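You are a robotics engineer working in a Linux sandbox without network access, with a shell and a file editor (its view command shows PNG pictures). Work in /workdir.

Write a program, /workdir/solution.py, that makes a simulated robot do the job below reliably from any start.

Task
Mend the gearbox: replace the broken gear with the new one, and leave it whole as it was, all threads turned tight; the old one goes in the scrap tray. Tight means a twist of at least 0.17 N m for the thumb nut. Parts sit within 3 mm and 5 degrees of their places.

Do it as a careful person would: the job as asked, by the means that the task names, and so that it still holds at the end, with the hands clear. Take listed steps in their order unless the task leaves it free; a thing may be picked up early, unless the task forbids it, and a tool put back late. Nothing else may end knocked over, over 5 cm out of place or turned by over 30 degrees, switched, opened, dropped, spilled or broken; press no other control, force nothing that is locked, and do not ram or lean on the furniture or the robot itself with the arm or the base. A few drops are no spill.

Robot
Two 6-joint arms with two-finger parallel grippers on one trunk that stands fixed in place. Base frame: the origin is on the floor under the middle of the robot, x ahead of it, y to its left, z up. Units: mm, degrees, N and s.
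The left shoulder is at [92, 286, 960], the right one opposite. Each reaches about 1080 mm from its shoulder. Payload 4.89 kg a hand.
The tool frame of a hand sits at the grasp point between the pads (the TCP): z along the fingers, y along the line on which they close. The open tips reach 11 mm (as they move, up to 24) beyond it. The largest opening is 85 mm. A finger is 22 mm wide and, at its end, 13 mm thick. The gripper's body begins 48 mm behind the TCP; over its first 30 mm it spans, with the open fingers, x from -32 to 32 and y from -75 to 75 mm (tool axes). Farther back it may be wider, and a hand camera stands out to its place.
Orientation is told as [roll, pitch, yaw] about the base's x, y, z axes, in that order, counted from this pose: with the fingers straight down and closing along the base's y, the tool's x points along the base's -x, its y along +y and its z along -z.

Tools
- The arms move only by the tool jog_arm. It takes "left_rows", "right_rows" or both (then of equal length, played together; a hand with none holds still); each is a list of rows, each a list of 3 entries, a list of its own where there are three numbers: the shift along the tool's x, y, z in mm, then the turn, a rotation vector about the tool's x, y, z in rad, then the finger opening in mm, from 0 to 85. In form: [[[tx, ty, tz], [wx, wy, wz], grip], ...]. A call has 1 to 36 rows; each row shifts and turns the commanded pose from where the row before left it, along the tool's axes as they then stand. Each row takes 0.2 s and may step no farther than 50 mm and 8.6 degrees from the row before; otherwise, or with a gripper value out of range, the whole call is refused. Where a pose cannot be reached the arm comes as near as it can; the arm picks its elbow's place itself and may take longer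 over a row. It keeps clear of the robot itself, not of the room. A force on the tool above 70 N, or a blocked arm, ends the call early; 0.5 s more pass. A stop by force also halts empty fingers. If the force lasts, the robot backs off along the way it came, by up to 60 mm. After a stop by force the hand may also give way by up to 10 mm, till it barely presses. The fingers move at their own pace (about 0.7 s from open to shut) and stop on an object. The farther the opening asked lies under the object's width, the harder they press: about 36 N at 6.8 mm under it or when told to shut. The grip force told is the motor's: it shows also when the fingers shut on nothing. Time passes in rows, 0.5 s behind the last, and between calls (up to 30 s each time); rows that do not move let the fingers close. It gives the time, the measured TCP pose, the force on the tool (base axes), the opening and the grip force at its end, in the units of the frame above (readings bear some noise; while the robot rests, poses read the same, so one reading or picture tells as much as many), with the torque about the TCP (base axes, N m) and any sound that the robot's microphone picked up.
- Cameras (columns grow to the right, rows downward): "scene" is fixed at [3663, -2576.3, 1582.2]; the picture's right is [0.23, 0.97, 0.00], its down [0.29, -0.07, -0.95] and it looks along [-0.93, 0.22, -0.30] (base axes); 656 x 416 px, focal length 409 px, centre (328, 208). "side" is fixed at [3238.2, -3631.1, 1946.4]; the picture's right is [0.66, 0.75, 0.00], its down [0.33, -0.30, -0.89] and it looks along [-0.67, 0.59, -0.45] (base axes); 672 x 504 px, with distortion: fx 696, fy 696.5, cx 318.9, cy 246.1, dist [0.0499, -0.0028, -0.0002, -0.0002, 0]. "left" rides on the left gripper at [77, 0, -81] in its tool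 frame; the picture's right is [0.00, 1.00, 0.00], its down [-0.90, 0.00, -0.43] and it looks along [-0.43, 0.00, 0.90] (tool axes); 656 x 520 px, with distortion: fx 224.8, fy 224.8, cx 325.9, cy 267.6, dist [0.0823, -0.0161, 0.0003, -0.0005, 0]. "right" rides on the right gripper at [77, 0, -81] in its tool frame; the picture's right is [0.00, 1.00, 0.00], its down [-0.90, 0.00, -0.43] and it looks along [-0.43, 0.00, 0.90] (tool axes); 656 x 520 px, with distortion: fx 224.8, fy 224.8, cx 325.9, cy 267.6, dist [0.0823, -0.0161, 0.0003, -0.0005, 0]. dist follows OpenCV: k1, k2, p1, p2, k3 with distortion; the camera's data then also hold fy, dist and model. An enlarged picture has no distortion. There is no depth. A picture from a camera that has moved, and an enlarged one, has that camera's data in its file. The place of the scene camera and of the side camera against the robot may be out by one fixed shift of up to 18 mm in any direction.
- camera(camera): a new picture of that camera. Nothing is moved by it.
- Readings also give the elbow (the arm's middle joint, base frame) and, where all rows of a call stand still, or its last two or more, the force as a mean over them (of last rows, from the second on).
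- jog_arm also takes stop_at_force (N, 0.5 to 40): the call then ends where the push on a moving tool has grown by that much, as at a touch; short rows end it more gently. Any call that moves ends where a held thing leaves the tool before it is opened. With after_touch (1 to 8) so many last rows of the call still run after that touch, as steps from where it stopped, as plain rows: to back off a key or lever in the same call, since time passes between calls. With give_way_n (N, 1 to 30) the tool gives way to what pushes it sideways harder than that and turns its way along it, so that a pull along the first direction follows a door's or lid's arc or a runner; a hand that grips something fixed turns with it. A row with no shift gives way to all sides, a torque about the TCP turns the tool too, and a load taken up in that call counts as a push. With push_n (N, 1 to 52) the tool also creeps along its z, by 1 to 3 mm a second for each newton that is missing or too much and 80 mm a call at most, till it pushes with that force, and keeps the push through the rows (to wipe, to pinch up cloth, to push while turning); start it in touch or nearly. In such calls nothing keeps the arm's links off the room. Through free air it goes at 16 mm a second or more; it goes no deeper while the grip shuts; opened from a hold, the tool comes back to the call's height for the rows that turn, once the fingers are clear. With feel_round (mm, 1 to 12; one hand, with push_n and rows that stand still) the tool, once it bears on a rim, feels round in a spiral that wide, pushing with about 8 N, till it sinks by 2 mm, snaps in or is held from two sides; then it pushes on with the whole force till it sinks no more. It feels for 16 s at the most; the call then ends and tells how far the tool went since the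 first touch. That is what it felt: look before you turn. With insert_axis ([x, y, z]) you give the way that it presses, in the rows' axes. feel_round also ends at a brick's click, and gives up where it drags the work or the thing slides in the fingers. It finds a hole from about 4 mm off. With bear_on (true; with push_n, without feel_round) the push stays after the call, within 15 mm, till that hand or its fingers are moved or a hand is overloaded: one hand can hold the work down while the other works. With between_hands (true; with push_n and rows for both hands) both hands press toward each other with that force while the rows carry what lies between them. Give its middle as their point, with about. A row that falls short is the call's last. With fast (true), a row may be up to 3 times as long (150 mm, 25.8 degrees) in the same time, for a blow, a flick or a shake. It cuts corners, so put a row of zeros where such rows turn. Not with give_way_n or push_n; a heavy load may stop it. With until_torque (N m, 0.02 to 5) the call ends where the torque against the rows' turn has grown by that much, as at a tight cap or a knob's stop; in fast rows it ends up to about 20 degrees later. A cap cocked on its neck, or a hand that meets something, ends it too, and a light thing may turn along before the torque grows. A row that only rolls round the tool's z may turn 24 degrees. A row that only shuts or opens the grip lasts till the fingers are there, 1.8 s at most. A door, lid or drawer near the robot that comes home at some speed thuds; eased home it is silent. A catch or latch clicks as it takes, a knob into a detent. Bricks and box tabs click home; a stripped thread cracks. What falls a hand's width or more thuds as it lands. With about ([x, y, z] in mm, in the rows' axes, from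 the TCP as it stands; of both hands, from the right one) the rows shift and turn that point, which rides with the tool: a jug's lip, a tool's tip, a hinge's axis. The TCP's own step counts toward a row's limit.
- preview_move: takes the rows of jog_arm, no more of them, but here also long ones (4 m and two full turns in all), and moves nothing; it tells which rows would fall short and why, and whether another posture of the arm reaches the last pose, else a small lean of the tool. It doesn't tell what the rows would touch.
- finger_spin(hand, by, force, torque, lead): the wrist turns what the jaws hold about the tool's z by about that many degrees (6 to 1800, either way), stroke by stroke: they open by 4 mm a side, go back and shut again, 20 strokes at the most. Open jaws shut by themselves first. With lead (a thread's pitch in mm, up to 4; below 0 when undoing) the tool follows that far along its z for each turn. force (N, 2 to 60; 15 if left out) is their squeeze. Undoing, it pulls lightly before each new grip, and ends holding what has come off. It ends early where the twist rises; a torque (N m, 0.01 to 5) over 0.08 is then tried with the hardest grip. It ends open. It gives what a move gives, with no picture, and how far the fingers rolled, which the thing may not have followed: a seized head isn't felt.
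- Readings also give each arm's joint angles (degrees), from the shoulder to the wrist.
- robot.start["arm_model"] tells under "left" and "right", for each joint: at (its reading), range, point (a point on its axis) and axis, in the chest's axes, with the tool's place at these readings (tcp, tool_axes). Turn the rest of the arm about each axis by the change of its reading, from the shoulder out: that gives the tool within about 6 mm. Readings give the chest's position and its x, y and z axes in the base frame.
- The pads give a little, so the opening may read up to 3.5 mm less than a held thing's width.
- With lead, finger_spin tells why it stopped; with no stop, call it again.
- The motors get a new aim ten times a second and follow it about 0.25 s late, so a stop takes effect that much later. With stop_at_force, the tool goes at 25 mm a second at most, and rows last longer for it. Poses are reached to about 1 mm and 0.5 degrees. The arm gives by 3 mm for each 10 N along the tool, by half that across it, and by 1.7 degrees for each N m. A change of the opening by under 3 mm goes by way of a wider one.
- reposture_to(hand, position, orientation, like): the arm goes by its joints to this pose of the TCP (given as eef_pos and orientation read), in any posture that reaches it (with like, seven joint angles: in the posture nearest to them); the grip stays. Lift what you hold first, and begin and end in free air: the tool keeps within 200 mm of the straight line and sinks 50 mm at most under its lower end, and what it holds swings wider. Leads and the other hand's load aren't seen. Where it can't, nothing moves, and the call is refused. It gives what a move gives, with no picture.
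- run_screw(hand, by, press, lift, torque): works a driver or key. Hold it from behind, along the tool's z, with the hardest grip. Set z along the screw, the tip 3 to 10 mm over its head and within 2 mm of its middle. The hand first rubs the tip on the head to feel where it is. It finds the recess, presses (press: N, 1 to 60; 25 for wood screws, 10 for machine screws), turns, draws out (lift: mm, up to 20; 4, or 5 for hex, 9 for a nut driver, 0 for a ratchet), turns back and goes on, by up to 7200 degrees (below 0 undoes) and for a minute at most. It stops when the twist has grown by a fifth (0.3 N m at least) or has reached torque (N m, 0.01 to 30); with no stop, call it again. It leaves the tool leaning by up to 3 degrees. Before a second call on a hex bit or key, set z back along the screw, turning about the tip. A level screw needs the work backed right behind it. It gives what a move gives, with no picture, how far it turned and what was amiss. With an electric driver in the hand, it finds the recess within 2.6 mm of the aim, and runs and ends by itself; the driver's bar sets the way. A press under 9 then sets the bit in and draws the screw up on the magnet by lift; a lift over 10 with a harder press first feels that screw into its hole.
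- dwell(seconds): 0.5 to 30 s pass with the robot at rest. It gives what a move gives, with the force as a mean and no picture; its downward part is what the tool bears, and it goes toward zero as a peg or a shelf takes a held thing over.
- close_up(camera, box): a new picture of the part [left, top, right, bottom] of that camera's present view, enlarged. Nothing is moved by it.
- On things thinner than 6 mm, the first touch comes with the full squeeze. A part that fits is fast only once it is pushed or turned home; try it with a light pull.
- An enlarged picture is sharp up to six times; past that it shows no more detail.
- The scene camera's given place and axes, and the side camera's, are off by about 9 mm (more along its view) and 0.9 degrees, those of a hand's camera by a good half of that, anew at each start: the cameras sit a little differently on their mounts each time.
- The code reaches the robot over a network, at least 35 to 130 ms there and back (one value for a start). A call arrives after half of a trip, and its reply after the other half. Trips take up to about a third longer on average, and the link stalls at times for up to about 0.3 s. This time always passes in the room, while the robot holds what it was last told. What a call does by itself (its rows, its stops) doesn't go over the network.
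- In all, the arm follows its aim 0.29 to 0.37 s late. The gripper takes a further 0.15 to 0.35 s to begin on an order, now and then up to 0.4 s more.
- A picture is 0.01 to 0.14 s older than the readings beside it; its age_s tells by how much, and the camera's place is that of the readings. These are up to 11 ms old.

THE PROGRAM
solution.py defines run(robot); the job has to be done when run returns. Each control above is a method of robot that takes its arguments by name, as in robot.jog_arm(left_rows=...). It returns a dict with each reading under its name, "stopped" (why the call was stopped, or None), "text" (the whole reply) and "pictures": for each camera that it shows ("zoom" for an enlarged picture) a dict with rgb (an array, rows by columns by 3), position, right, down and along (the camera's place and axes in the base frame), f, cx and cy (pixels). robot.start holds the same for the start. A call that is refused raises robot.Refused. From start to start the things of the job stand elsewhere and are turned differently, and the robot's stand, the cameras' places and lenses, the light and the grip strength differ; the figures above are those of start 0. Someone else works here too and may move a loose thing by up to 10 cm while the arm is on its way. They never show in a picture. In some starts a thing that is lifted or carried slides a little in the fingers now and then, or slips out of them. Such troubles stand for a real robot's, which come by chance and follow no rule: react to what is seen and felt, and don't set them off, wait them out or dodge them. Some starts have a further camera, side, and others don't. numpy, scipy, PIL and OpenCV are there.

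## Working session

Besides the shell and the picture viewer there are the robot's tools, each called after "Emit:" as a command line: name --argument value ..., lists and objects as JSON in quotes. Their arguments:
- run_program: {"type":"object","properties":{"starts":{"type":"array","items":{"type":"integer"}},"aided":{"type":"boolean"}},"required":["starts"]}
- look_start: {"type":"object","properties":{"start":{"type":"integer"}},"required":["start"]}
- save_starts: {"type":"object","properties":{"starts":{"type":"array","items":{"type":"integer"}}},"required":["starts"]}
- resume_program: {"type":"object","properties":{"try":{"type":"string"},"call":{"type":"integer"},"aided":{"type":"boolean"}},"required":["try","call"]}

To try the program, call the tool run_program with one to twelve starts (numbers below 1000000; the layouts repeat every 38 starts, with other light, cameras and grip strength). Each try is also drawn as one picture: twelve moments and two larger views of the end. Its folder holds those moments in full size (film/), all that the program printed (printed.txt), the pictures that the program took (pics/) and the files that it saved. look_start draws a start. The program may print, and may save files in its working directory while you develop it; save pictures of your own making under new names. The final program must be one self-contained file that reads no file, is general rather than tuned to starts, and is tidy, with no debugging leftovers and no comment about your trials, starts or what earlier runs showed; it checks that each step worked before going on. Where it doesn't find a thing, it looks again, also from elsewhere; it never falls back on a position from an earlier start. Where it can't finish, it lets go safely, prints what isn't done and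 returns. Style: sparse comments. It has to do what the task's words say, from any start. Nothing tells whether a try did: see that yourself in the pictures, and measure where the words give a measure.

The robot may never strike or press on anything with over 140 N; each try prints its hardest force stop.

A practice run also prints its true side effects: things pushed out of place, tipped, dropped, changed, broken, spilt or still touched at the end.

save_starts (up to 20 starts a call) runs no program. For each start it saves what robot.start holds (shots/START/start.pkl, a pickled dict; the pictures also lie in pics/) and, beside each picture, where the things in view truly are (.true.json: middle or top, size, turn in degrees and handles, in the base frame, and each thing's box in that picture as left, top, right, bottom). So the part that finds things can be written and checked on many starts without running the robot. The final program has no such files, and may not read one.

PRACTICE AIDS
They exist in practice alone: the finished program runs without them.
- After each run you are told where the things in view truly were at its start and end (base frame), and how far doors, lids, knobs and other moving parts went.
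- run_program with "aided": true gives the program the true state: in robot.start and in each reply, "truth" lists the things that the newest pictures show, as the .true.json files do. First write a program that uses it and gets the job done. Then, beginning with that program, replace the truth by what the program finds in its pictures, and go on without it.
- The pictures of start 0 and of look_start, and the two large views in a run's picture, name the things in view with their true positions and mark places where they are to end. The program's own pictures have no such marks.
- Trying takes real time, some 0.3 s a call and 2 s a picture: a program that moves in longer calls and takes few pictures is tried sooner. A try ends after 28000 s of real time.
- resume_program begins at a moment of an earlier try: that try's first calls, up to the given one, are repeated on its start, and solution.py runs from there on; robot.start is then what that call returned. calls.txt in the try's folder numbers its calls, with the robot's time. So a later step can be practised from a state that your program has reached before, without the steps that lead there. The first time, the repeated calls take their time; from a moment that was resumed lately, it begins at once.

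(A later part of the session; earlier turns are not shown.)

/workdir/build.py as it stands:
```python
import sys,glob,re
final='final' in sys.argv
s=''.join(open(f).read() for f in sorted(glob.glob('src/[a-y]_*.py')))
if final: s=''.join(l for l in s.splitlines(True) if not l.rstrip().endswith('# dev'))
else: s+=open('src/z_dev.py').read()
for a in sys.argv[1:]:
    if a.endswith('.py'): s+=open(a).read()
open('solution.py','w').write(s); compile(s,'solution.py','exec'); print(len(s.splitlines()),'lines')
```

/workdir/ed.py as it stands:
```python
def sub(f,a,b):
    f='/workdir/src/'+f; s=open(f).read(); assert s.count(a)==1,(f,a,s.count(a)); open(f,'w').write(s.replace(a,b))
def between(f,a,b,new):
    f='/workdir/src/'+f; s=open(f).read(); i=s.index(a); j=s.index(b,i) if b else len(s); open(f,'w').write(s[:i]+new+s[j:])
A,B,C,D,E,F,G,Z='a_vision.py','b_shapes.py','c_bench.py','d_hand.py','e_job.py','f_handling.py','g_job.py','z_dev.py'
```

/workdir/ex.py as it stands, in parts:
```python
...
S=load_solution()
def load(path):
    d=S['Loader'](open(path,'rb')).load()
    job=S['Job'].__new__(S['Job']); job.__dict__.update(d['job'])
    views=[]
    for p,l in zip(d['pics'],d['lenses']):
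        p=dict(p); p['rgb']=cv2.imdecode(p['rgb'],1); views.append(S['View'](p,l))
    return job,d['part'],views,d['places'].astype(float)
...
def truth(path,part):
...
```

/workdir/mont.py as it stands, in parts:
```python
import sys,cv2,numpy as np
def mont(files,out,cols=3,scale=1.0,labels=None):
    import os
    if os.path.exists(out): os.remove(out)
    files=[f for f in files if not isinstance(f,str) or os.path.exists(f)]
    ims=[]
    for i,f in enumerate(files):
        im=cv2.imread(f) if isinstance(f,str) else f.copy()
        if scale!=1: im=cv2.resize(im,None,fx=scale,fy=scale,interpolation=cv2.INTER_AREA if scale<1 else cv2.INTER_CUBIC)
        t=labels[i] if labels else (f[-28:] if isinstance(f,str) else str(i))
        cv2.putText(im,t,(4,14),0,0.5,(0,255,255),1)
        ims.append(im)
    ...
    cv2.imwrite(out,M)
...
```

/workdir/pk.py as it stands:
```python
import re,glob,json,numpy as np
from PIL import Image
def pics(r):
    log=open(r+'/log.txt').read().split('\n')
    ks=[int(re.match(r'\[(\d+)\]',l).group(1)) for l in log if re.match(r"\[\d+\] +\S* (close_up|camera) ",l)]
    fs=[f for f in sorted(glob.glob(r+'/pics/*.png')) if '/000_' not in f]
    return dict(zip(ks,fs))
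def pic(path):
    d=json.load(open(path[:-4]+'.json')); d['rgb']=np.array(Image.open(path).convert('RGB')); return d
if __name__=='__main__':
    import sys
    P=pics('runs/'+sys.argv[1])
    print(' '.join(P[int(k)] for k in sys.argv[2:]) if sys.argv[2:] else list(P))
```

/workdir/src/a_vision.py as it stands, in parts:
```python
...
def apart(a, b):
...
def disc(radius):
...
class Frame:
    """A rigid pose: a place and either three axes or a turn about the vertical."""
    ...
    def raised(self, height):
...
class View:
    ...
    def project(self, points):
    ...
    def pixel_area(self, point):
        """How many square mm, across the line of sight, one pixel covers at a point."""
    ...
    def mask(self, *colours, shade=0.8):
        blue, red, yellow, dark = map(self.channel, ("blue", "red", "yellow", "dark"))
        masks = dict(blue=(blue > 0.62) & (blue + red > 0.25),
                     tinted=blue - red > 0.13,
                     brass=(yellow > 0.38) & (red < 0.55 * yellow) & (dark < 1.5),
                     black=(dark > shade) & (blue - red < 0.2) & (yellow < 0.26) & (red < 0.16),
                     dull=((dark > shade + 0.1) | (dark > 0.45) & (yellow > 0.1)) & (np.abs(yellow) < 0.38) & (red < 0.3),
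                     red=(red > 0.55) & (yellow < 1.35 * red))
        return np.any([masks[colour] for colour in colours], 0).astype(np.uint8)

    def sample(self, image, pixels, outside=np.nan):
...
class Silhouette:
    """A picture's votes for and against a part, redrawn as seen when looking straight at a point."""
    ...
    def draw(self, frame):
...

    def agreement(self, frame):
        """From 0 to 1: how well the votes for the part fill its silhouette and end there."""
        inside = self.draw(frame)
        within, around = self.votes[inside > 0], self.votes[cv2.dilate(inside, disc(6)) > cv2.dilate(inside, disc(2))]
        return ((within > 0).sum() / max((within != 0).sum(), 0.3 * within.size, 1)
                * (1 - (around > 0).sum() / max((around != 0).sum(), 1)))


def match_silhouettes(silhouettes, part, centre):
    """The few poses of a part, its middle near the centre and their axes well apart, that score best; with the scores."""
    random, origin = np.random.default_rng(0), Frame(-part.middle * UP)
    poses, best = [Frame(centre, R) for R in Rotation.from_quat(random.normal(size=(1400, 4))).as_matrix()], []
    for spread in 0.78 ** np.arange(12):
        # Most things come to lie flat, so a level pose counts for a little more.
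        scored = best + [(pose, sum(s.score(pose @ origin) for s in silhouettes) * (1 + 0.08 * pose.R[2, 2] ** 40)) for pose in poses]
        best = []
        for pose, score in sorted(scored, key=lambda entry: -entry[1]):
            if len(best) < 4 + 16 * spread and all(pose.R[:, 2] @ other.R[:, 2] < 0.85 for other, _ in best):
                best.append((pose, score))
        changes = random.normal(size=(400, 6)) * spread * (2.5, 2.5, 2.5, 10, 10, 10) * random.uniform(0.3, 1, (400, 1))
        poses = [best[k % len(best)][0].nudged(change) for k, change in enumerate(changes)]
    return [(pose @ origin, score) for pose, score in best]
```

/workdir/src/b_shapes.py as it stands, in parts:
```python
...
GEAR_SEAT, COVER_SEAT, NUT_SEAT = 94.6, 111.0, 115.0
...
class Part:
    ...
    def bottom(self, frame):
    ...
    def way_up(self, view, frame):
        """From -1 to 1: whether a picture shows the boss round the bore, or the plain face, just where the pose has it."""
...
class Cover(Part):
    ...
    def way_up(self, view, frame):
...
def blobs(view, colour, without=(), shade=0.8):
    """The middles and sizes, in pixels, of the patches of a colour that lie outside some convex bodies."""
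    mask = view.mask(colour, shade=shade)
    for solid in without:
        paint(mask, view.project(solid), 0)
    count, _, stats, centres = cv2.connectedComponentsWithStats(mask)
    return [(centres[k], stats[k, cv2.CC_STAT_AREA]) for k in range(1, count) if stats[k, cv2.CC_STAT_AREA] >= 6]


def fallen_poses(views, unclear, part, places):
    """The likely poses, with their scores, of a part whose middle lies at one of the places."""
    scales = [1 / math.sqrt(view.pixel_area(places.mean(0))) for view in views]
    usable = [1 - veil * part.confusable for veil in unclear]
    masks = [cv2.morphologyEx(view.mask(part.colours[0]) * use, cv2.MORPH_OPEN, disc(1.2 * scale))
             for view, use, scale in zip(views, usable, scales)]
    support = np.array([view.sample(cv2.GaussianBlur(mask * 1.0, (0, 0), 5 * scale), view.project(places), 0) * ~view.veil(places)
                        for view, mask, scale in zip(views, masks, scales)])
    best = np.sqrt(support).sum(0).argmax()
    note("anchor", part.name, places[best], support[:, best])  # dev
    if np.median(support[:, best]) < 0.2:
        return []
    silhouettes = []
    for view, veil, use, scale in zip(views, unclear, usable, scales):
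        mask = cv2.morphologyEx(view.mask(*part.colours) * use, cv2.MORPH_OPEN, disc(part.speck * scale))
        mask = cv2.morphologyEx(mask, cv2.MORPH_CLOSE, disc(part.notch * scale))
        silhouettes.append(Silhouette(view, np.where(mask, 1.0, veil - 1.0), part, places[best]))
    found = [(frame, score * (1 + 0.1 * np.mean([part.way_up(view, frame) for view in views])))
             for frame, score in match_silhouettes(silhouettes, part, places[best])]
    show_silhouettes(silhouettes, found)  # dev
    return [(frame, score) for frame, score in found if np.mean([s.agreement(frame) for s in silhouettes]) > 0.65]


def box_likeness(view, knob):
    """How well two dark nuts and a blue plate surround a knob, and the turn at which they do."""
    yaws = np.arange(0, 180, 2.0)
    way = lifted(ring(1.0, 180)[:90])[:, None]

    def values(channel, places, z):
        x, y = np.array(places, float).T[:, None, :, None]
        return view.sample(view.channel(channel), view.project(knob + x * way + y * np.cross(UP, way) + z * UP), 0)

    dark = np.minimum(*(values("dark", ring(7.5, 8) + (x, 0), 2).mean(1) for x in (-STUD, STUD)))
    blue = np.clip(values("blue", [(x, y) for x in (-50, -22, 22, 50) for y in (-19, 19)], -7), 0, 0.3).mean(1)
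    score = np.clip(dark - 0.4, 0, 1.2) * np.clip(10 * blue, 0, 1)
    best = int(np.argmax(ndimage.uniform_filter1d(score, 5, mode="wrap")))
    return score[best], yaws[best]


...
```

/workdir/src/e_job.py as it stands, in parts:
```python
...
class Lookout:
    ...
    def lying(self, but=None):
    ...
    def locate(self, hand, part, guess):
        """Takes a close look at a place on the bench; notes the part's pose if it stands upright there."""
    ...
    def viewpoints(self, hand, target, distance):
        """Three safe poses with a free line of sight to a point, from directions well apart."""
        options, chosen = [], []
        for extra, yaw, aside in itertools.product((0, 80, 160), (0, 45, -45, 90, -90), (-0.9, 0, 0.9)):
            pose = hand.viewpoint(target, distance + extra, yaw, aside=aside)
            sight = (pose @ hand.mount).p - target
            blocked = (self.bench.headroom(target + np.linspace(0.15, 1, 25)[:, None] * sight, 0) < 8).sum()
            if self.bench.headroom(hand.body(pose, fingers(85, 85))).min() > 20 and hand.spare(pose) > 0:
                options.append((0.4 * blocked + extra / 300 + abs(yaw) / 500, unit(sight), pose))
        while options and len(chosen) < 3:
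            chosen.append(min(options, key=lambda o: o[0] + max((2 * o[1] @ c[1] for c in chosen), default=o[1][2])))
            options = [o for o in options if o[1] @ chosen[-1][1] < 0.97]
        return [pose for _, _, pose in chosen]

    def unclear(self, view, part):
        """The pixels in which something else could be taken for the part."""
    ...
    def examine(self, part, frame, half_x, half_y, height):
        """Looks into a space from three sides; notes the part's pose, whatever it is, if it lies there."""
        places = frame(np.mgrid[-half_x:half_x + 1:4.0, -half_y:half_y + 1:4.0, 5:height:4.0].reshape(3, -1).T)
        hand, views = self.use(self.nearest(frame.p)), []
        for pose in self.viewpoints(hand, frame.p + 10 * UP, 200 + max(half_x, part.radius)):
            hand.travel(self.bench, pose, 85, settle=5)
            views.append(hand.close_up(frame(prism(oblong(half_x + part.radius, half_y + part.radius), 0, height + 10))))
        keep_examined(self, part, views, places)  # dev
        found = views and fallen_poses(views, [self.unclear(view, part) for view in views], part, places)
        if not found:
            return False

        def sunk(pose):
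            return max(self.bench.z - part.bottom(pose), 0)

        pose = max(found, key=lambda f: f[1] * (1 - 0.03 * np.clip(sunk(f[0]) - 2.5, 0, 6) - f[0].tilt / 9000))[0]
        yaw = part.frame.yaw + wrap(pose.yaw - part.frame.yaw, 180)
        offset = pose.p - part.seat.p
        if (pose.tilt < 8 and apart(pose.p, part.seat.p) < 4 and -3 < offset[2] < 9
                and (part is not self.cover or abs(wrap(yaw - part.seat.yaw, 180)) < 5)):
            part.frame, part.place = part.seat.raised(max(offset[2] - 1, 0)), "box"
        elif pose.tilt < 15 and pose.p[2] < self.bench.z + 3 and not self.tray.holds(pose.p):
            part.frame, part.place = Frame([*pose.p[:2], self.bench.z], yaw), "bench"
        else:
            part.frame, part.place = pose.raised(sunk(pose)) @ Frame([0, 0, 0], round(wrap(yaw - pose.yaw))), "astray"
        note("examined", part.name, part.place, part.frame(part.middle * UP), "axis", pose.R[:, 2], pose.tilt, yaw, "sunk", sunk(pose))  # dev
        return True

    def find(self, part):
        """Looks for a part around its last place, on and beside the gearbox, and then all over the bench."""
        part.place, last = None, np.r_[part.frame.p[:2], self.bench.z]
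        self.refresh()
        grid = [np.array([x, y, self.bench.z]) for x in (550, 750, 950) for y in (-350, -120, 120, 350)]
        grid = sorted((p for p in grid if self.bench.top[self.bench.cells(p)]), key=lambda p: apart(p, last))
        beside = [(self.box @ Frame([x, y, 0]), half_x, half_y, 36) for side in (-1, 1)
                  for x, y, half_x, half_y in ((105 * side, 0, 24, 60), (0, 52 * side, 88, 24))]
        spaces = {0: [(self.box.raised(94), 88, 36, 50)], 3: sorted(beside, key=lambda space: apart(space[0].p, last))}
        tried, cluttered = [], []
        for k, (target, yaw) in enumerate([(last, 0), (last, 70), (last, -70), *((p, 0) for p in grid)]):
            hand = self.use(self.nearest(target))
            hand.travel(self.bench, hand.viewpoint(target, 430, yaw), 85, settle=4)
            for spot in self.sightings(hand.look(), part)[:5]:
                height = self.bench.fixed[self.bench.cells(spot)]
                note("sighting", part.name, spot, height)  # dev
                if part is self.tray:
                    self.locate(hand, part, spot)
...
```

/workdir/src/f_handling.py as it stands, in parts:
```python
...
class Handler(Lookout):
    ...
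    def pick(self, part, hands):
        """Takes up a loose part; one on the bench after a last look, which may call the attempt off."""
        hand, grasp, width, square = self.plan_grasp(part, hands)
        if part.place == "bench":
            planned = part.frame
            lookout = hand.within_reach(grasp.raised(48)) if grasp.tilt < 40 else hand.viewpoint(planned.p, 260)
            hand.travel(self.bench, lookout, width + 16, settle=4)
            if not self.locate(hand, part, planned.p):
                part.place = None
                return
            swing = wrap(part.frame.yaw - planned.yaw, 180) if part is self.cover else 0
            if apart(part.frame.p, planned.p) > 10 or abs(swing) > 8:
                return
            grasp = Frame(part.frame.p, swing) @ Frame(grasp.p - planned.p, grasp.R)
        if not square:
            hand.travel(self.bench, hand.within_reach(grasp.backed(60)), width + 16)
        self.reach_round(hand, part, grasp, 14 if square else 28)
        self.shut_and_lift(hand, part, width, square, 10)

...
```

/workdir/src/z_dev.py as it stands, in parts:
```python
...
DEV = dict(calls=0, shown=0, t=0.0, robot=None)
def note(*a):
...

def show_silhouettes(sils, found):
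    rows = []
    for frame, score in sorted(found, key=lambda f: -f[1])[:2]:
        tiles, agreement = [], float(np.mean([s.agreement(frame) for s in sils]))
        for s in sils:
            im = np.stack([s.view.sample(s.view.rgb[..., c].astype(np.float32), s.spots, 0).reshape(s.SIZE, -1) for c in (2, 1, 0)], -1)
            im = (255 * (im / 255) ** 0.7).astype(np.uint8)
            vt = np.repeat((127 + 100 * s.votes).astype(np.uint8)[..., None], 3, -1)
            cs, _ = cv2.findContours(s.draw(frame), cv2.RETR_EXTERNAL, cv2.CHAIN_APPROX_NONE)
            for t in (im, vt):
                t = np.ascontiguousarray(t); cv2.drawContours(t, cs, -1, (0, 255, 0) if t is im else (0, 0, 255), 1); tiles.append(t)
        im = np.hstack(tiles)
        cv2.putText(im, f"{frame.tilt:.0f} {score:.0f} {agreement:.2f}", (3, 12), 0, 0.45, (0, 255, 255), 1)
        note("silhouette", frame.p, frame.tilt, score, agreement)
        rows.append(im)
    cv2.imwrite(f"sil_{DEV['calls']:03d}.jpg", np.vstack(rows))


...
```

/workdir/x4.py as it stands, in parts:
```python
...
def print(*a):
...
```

View /workdir/v/c.png

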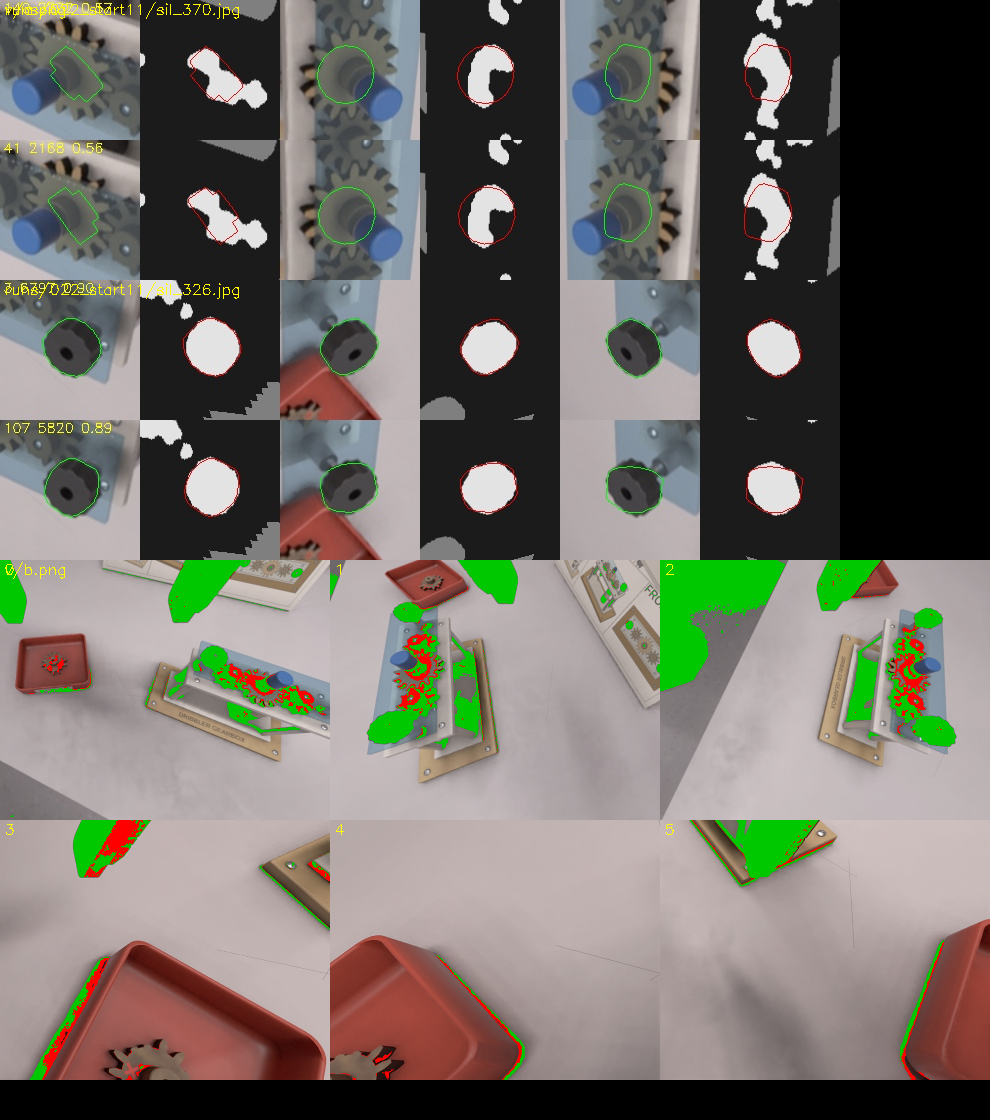

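```bash
cd /workdir && python - <<'EOF'
from ed import *
between(A,'    def agreement(self','def match_silhouettes','''    def tally(self, frame):
        """The votes within the part's silhouette, and those just around it."""
        inside = self.draw(frame)
        return self.votes[inside > 0], self.votes[cv2.dilate(inside, disc(6)) > cv2.dilate(inside, disc(2))]


def agreement(silhouettes, frame):
    """From 0 to 1: how well the votes for a part fill its silhouettes and end there."""
    within, around = map(np.concatenate, zip(*(s.tally(frame) for s in silhouettes)))
    return ((within > 0).sum() / max(np.abs(within).sum(), 0.45 * within.size, 1)
            * (1 - (around > 0).sum() / max((around != 0).sum(), 1)))


''')
between(B,'def fallen_poses','def box_likeness','''def fallen_poses(views, unclear, part, places):
    """The likely poses, with their scores, of a part whose middle lies at one of the places."""
    support, votes = [], []
    for view, veil in zip(views, unclear):
        scale, usable = 1 / math.sqrt(view.pixel_area(places.mean(0))), 1 - veil * part.confusable
        core = cv2.morphologyEx(view.mask(part.colours[0]) * usable, cv2.MORPH_OPEN, disc(1.2 * scale))
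        support.append(view.sample(cv2.GaussianBlur(core * 1.0, (0, 0), 5 * scale), view.project(places), 0) * ~view.veil(places))
        mask = cv2.morphologyEx(view.mask(*part.colours) * usable, cv2.MORPH_OPEN, disc(part.speck * scale))
        mask = cv2.morphologyEx(mask, cv2.MORPH_CLOSE, disc(part.notch * scale))
        # A coloured thing may stand in front of the part, so it counts less against it than the bench does.
        votes.append(np.where(mask, 1.0, (veil - 1.0) * (1 - 0.65 * view.mask("coloured"))))
    strength, found = np.sqrt(support).sum(0) * (np.median(support, 0) > 0.2), []
    for _ in range(3):
        if not strength.any():
            break
        anchor = places[strength.argmax()]
        note("anchor", part.name, anchor, np.array(support)[:, strength.argmax()])  # dev
        strength[np.linalg.norm(places - anchor, axis=1) < 1.6 * part.radius] = 0
        silhouettes = [Silhouette(view, vote, part, anchor) for view, vote in zip(views, votes)]
        poses = [(frame, score * (1 + 0.1 * np.mean([part.way_up(view, frame) for view in views])))
                 for frame, score in match_silhouettes(silhouettes, part, anchor)]
        show_silhouettes(silhouettes, poses, _)  # dev
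        found += [(frame, score) for frame, score in poses
                  if agreement(silhouettes, frame) > 0.66 and part.bottom(frame) > places[:, 2].min() - 13]
    return found


''')
sub(A,'''                     red=(red > 0.55)''','''                     coloured=(np.abs(yellow) > 0.35) | (red > 0.3),
                     red=(red > 0.55)''')
sub(B,'''    return [(centres[k], stats[k, cv2.CC_STAT_AREA]) for k in range(1, count) if stats[k, cv2.CC_STAT_AREA] >= 6]''','''    return [(centre, area) for centre, (_, _, *sides, area) in zip(centres[1:], stats[1:]) if area >= max(6, max(sides) ** 2 / 6)]''')
sub(B,'    count, _, stats, centres','    _, _, stats, centres')
sub(B,'The middles and sizes, in pixels, of the patches of a colour','The middles and sizes, in pixels, of the compact patches of a colour')
sub(Z,'def show_silhouettes(sils, found):','def show_silhouettes(sils, found, k):')
sub(Z,'tiles, agreement = [], float(np.mean([s.agreement(frame) for s in sils]))','tiles, agree = [], float(agreement(sils, frame))')
sub(Z,'{agreement:.2f}','{agree:.2f}')
sub(Z,'score, agreement)','score, agree)')
sub(Z,'''f"sil_{DEV['calls']:03d}.jpg"''','''f"sil_{DEV['calls']:03d}{'abc'[k]}.jpg"''')
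sub(E,'''        spaces = {0: [(self.box.raised(94), 88, 36, 50)], 3: sorted(beside, key=lambda space: apart(space[0].p, last))}
''','''        on_top = [(self.box @ Frame([x, 0, NUT_SEAT if self.cover.place == "box" else 94]), 48, 36, 44) for x in (-42, 42)]
        spaces = {k: sorted(group, key=lambda space: apart(space[0].p, last)) for k, group in ((0, on_top), (3, beside))}
''')
sub(E,'target + np.linspace(0.15, 1, 25)[:, None] * sight, 0) < 8).sum()','target + np.geomspace(0.04, 1, 30)[:, None] * sight, 0) < 4).sum()')
EOF
cat > ex6.py <<'EOF'
from ex import *
os.makedirs('v/ex',exist_ok=True)
notes=[]
S['note']=lambda *a: notes.append(a)
for f in sys.argv[1:]:
    job,part,views,places=load(f)
    if not views: continue
    known=[p.frame.p for p in job.lying(part) if type(p) is type(part)]
    T=[t for t in truth(f,part) if np.linalg.norm(places-np.array(t[0]),axis=1).min()<10 and all(S['apart'](t[0],k)>8 for k in known)]
    S['DEV']['calls']=int(f[-7:-4]); del notes[:]
    t=time.time(); os.chdir('v/ex')
    found=S['fallen_poses'](views,[job.unclear(v,part) for v in views],part,places); os.chdir('../..')
    h={'thumb nut':6.5,'cover':9}.get(part.name,7.5)
    found=sorted(found,key=lambda x:-x[1]); ag=max([n[4] for n in notes if n[0]=='silhouette'],default=0)
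    if found and T:
        e=found[0][0]([0,0,h])-T[0][0]; ok=np.linalg.norm(e)<3.5 and abs(found[0][0].tilt-T[0][2])<12
    else: ok=not found and not T
    if ok and (ag>0.78 or ag<0.55): print('.',end='',flush=True); continue
    out=' | '.join(f"{(fr([0,0,h])-T[0][0]).round(1) if T else fr.p.round()} t{fr.tilt:.0f} s{sc:.0f}" for fr,sc in found[:2])
    print('\n','ok ' if ok else 'BAD',f[5:8],f[-15:-4],part.name[-3:],[t[2] for t in T],out,round(ag,2),end='')
EOF
(python ex6.py runs/020*/exam_*.pkl runs/021_start4/exam_*.pkl > v/o1.txt 2>&1 &  python ex6.py runs/021_start9/exam_*.pkl runs/022_start{9,11}/exam_[0-3]*.pkl runs/022_start2/exam_0*.pkl > v/o2.txt 2>&1; wait); cat v/o1.txt v/o2.txt
```

```text
........................................
 BAD 020 t8/exam_512 nut [] [1128.  -17.  769.] t178 s3506 | [1122.  -17.  754.] t60 s3230 0.99....
 BAD 020 t9/exam_103 nut [] [1146.    8.  755.] t159 s4516 | [1138.    6.  743.] t66 s4394 0.89..............................
 BAD 021 t9/exam_258 ear [0] [-1.1  3.7  2.1] t4 s9020 | [-0.2  1.7 -8.5] t178 s7749 0.91....................
 BAD 022 t9/exam_289 ver [0] [-0.4  2.6  2.5] t2 s8463 | [-4.   0.   1.3] t30 s6728 1.01...
 ok  022 11/exam_059 nut []  0.63............
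 BAD 022 11/exam_370 nut [0]  0.64...
 BAD 022 t2/exam_057 nut [90] [-1.3  0.8  0.1] t121 s3783 | [ 0.5  1.7 -0.5] t137 s3769 0.78.....
```

```bash
cd /workdir && python - <<'EOF'
from ed import *
sub(E,'apart(pose.p, part.seat.p) < 4 and','apart(pose.p, part.seat.p) < 5 and')
EOF
python build.py x4.py
```

```text
1744 lines
```

Emit:
run_program --starts '[2,5,13,20]' --aided true

```text
start 2: the program ran to its end; ended at 646 s after 217 calls; force stops 0; side effects: none; picture: runs/023_start2/film.png
truly, at the start (base frame, mm): small gear middle [840.0, 36.0, 842.0], turned -72.0 degrees; small gear middle [840.0, -37.0, 842.0], turned -72.0 degrees; new gear middle [736.0, 105.0, 747.0], turned 92.0 degrees; gear cover middle [840.0, 0.0, 860.0], turned -90.0 degrees; thumb nut middle [840.0, 68.0, 862.0], turned -90.0 degrees; thumb nut middle [840.0, -68.0, 862.0], turned -90.0 degrees; broken gear middle [840.0, 0.0, 842.0], turned -90.0 degrees; scrap top [855.0, 222.0, 744.0], turned -93.0 degrees
truly, at the end (base frame, mm): small gear middle [840.0, 36.0, 842.0], turned -72.0 degrees; small gear middle [840.0, -37.0, 842.0], turned -72.0 degrees; new gear middle [736.0, 105.0, 747.0], turned 92.0 degrees; gear cover middle [840.0, 0.0, 860.0], turned -90.0 degrees; thumb nut middle [1206.0, 387.0, 752.0], turned -133.0 degrees; thumb nut middle [840.0, -68.0, 862.0], turned -90.0 degrees; broken gear middle [840.0, 0.0, 842.0], turned -90.0 degrees; scrap top [855.0, 222.0, 744.0], turned -93.0 degrees
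Not done: taking off the first thumb nut; taking off the second thumb nut; taking off the cover; putting the broken gear in the scrap tray; fitting the new gear; fitting the cover; tightening the first thumb nut; tightening the second thumb nut

start 5: the program ran to its end; ended at 663 s after 213 calls; force stops 0; side effects: gb nut0 on the floor; picture: runs/023_start5/film.png
truly, at the start (base frame, mm): small gear middle [790.0, 36.0, 842.0], turned -72.0 degrees; small gear middle [790.0, -37.0, 842.0], turned -72.0 degrees; new gear middle [686.0, -95.0, 747.0], turned 174.0 degrees; gear cover middle [790.0, 0.0, 860.0], turned -90.0 degrees; thumb nut middle [790.0, 68.0, 862.0], turned -90.0 degrees; thumb nut middle [790.0, -68.0, 862.0], turned -90.0 degrees; broken gear middle [790.0, 0.0, 842.0], turned -90.0 degrees; scrap top [938.0, 224.0, 744.0], turned -91.0 degrees; scrap tray middle [938.0, 224.0, 754.0], turned -91.0 degrees
truly, at the end (base frame, mm): small gear middle [790.0, 36.0, 842.0], turned -72.0 degrees; small gear middle [790.0, -37.0, 842.0], turned -72.0 degrees; new gear middle [686.0, -95.0, 747.0], turned 174.0 degrees; gear cover middle [790.0, 0.0, 860.0], turned -90.0 degrees; thumb nut middle [20.0, 591.0, 12.0], turned 3.0 degrees; broken gear middle [790.0, 0.0, 842.0], turned -90.0 degrees; scrap top [938.0, 224.0, 744.0], turned -91.0 degrees
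Not done: taking off the first thumb nut; taking off the second thumb nut; taking off the cover; putting the broken gear in the scrap tray; fitting the new gear; fitting the cover; tightening the first thumb nut; tightening the second thumb nut

start 13: the program ran to its end; ended at 2088 s after 627 calls; force stops 0; side effects: none; picture: runs/023_start13/film.png
truly, at the start (base frame, mm): small gear middle [840.0, -13.0, 842.0], turned -72.0 degrees; small gear middle [840.0, -87.0, 842.0], turned -72.0 degrees; new gear middle [735.0, -173.0, 747.0], turned -83.0 degrees; gear cover middle [840.0, -50.0, 860.0], turned -90.0 degrees; thumb nut middle [840.0, 18.0, 862.0], turned -90.0 degrees; thumb nut middle [840.0, -118.0, 862.0], turned -90.0 degrees; broken gear middle [840.0, -50.0, 842.0], turned -90.0 degrees; scrap top [789.0, 176.0, 744.0], turned -81.0 degrees
truly, at the end (base frame, mm): small gear middle [840.0, -13.0, 842.0], turned -72.0 degrees; small gear middle [840.0, -87.0, 842.0], turned -72.0 degrees; new gear middle [840.0, -50.0, 842.0], turned 13.0 degrees; gear cover middle [840.0, -50.0, 860.0], turned -90.0 degrees; thumb nut middle [840.0, 18.0, 862.0], turned -25.0 degrees; thumb nut middle [840.0, -118.0, 862.0], turned 180.0 degrees; broken gear middle [785.0, 180.0, 751.0], turned -164.0 degrees; scrap top [785.0, 180.0, 744.0], turned -82.0 degrees
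The gearbox is mended.

start 20: the program ran to its end; ended at 1592 s after 393 calls; force stops 0; side effects: none; picture: runs/023_start20/film.png
truly, at the start (base frame, mm): small gear middle [790.0, 36.0, 842.0], turned -72.0 degrees; small gear middle [790.0, -37.0, 842.0], turned -72.0 degrees; new gear middle [782.0, -145.0, 747.0], turned -97.0 degrees; gear cover middle [790.0, 0.0, 860.0], turned -90.0 degrees; thumb nut middle [790.0, 68.0, 862.0], turned -90.0 degrees; thumb nut middle [790.0, -68.0, 862.0], turned -90.0 degrees; broken gear middle [790.0, 0.0, 842.0], turned -90.0 degrees; scrap top [729.0, 199.0, 744.0], turned -94.0 degrees; scrap tray middle [729.0, 199.0, 754.0], turned -94.0 degrees
truly, at the end (base frame, mm): small gear middle [790.0, 37.0, 842.0], turned -71.0 degrees; small gear middle [790.0, -37.0, 842.0], turned -71.0 degrees; new gear middle [790.0, 0.0, 842.0], turned -115.0 degrees; gear cover middle [790.0, 0.0, 860.0], turned 89.0 degrees; thumb nut middle [790.0, 68.0, 862.0], turned 135.0 degrees; thumb nut middle [790.0, -68.0, 862.0], turned -147.0 degrees; broken gear middle [733.0, 197.0, 751.0], turned -133.0 degrees; scrap top [729.0, 199.0, 744.0], turned -94.0 degrees
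The gearbox is mended.
```

```bash
cd /workdir; for s in 2 5; do python lr.py 023_start$s 0 100 MISHAP,examined,parking,Traceback | cut -c1-150; echo; done; for s in 13 20; do python lr.py 023_start$s 0 9999 MISHAP,examined,Traceback | sed 's/axis \[[^]]*\]//; s/sunk [0-9.]* //' | cut -c1-130; echo; done
```

```text
[46] parking thumb nut [744.9 180.0 766.3 -0.0 0. 0. ] 433.6 tilt 0.6 fall 0.0 
[47] MISHAP DROP thumb nut at [823.2 87.7 884. ] 

[46] parking thumb nut [699.9 134.9 766.1 -30.0 0. 0. ] 384.6 tilt 0.7 fall -0.0 
[47] MISHAP DROP thumb nut at [759.1 90.8 880.6 ] 

[47] MISHAP DROP thumb nut at [892.2 127.9 860.5 ] 
[57] examined thumb nut astray [878.32 89.67 744.26]  178.44 -11.43  TRUE 879, 90, 746 t180
[77] examined thumb nut astray [880.55 90.25 751.58]  91.69 180.18  TRUE 882, 92, 752 t90
[97] examined thumb nut bench [911.77 192.57 747.74]  2.33 156.82  TRUE 912, 193, 746 t0
[111] MISHAP DROP thumb nut at [ 910.2 -194.7 753.7] 
[121] examined thumb nut astray [ 917.69 -196.33 751.59]  92.71 107.41  TRUE 919, -196, 752 t90
[141] examined thumb nut bench [ 755.23 -234.56 747.74]  2.47 157.95  TRUE 755, -234, 746 t0
[148] MISHAP DROP cover at [732.0 -30.6 799.2] 
[158] examined cover bench [729.98 -31.27 750.84]  0.08 -90.39  TRUE 730, -30, 749 t0
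[165] MISHAP DROP broken gear at [822.4 24.9 887.7] 
[176] examined broken gear bench [738.54 69.2 744.34]  11.54 -62.44  TRUE 739, 71, 750 t5
[189] examined broken gear bench [738.8 69.52 744.34]  1.91 -152.20  TRUE 739, 71, 750 t5
[199] examined broken gear bench [737.78 69.35 744.34]  3.95 -141.44  TRUE 739, 71, 750 t5
[209] examined broken gear bench [738.02 69.3 744.34]  0.73 -154.16  TRUE 739, 71, 750 t5
[219] examined broken gear bench [738.72 69.2 744.34]  1.17 -153.69  TRUE 739, 71, 750 t5
[219] MISHAP the broken gear could not be taken 
[234] examined broken gear bench [738.87 69.49 744.34]  0.82 -161.11  TRUE 739, 71, 750 t5
[244] examined broken gear bench [738.08 69.54 744.34]  1.67 -166.03  TRUE 739, 71, 750 t5
[254] examined broken gear bench [738.31 69.36 744.34]  1.02 -227.82  TRUE 739, 71, 750 t5
[264] examined broken gear bench [738.2 69.22 744.34]  1.02 129.21  TRUE 739, 71, 750 t5
[264] MISHAP the broken gear could not be taken 
[279] examined broken gear astray [737.82 69.38 749.57]  178.34 168.73  TRUE 739, 71, 750 t5
[284] MISHAP the broken gear was not taken: the fingers missed it 
[316] examined broken gear bench [689.6 156.6 744.34]  1.30 122.44  TRUE 689, 157, 747 t0
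[345] MISHAP DROP new gear at [ 733.2 -173.8 832.2] 
[355] examined new gear bench [ 735.75 -174.64 744.34]  0.89 -19.37  TRUE 736, -174, 747 t0
[379] MISHAP DROP cover at [838.7 -52.4 881.8] 
[443] examined cover astray [697.81 -62.14 748.36]  177.55 -99.66  TRUE 698, -60, 749 t180
[463] examined cover bench [732.93 -62.8 750.84]  2.48 -87.64  TRUE 733, -63, 749 t0
[488] MISHAP DROP thumb nut at [839.8 17.1 869.9] 
[505] examined thumb nut astray [859.51 -9.66 859.46]  178.29 173.90  TRUE 860, -9, 862 t180
[526] examined thumb nut astray [865.1 89.42 751.49]  93.11 176.80  TRUE 866, 91, 752 t90
[546] examined thumb nut bench [867.25 100.26 747.74]  1.39 172.37  TRUE 868, 100, 746 t0
[575] MISHAP DROP thumb nut at [ 839.0 -118.0 873.3] 
[585] examined thumb nut astray [1035.21 -344.16 751.69]  91.43 139.45  TRUE 1034, -345, 752 t90
[606] examined thumb nut bench [738.92 -95.95 747.74]  1.74 -26.27  TRUE 739, -95, 746 t0

[46] MISHAP DROP thumb nut at [799.9 89.3 880.2 ] 
[56] examined thumb nut bench [868.76 287.8 747.8 ]  2.00 164.89  TRUE 869, 288, 746 t0
[70] MISHAP DROP thumb nut at [ 864.6 -149.1 753.0] 
[80] examined thumb nut bench [ 864.95 -150.74 747.8 ]  1.89 174.27  TRUE 865, -150, 746 t0
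[90] MISHAP DROP cover at [671.4 -17.1 753.3] 
[100] examined cover bench [671.06 -17.39 750.9 ]  1.03 -90.02  TRUE 671, -17, 749 t0
[108] MISHAP DROP broken gear at [754.6 108.5 883.7] 
[118] examined broken gear astray [673.53 81.51 749.71]  177.76 24.56  TRUE 675, 81, 747 t180
[148] MISHAP DROP new gear at [789.2 -1.3 858.0] 
[158] examined new gear astray [789.08 -1.99 848.12]  6.02 27.41  TRUE 789, -4, 853 t32
[163] MISHAP the new gear was not taken: the fingers missed it 
[173] examined new gear box [789.44 -0.82 839. ]  1.87 -30.77  TRUE 790, 0, 842 t0
[215] MISHAP DROP cover at [791.2 -2.3 874.8] 
[226] examined cover bench [917.21 112.1 750.9 ]  1.37 -171.52  TRUE 919, 112, 749 t0
[250] MISHAP DROP thumb nut at [788.6 65.4 874.1] 
[260] examined thumb nut astray [782.62 54.42 865.36]  39.66 111.74  TRUE 784, 56, 865 t30
[282] examined thumb nut bench [685.11 59.08 747.8 ]  2.21 -201.81  TRUE 686, 59, 746 t0
[310] MISHAP DROP thumb nut at [ 866.6 -153.6 881.0] 
[320] examined thumb nut astray [ 947.29 -154.93 744.2 ]  179.05 -188.80  TRUE 948, -154, 746 t180
[340] examined thumb nut astray [ 699.53 -136.71 751.55]  91.12 -26.61  TRUE 700, -137, 752 t90
[362] examined thumb nut bench [678.38 -65.01 747.8 ]  2.22 -24.21  TRUE 678, -65, 746 t0
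[372] examined thumb nut bench [686.56 -7.91 747.8 ]  1.37 -21.71  TRUE 687, -8, 746 t0
```

```bash
cd /workdir && python - <<'EOF'
from ed import *
sub(F,'''            if not self.locate(hand, part, planned.p):
                part.place = None
                return
''','''            if not self.locate(hand, part, planned.p):
                self.find(part)
                if part.place == "bench" and apart(part.frame.p, planned.p) < 10:
                    part.place = "astray"
                return
''')
EOF
python lr.py 023_start13 176 182 locate,grasp; ls runs/023_start13/fit_1[78]* runs/023_start13/sil_176*; python mont.py v/a.png 2 0.8 runs/023_start13/sil_176a.jpg $(python pk.py 023_start13 | tr -d '[],' | tr ' ' '\n' | awk '$1>176 && $1<184' | head -2 | xargs python pk.py 023_start13); python build.py
```

```text
[179] locate scrap tray [788.1 176.1 739.3] -81.1 blob [-2.2 -0.1 0. ] was [ 0.4 -0.1 0. ] 0.8 
[179] grasp broken gear left [738.5 69.2 770.5 -45.0 0. 0. ] cost -21.8 spare 162.8 16 True 
[181] locate broken gear [738.0 69.6 739.3] -61.4 blob [-0.5 0.5 0. ] was [ 0.5 -0.3 0. ] 0.3 
runs/023_start13/fit_179_023.jpg
runs/023_start13/fit_181_024.jpg
runs/023_start13/sil_176a.jpg
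runs/023_start13/sil_176b.jpg
1695 lines
```

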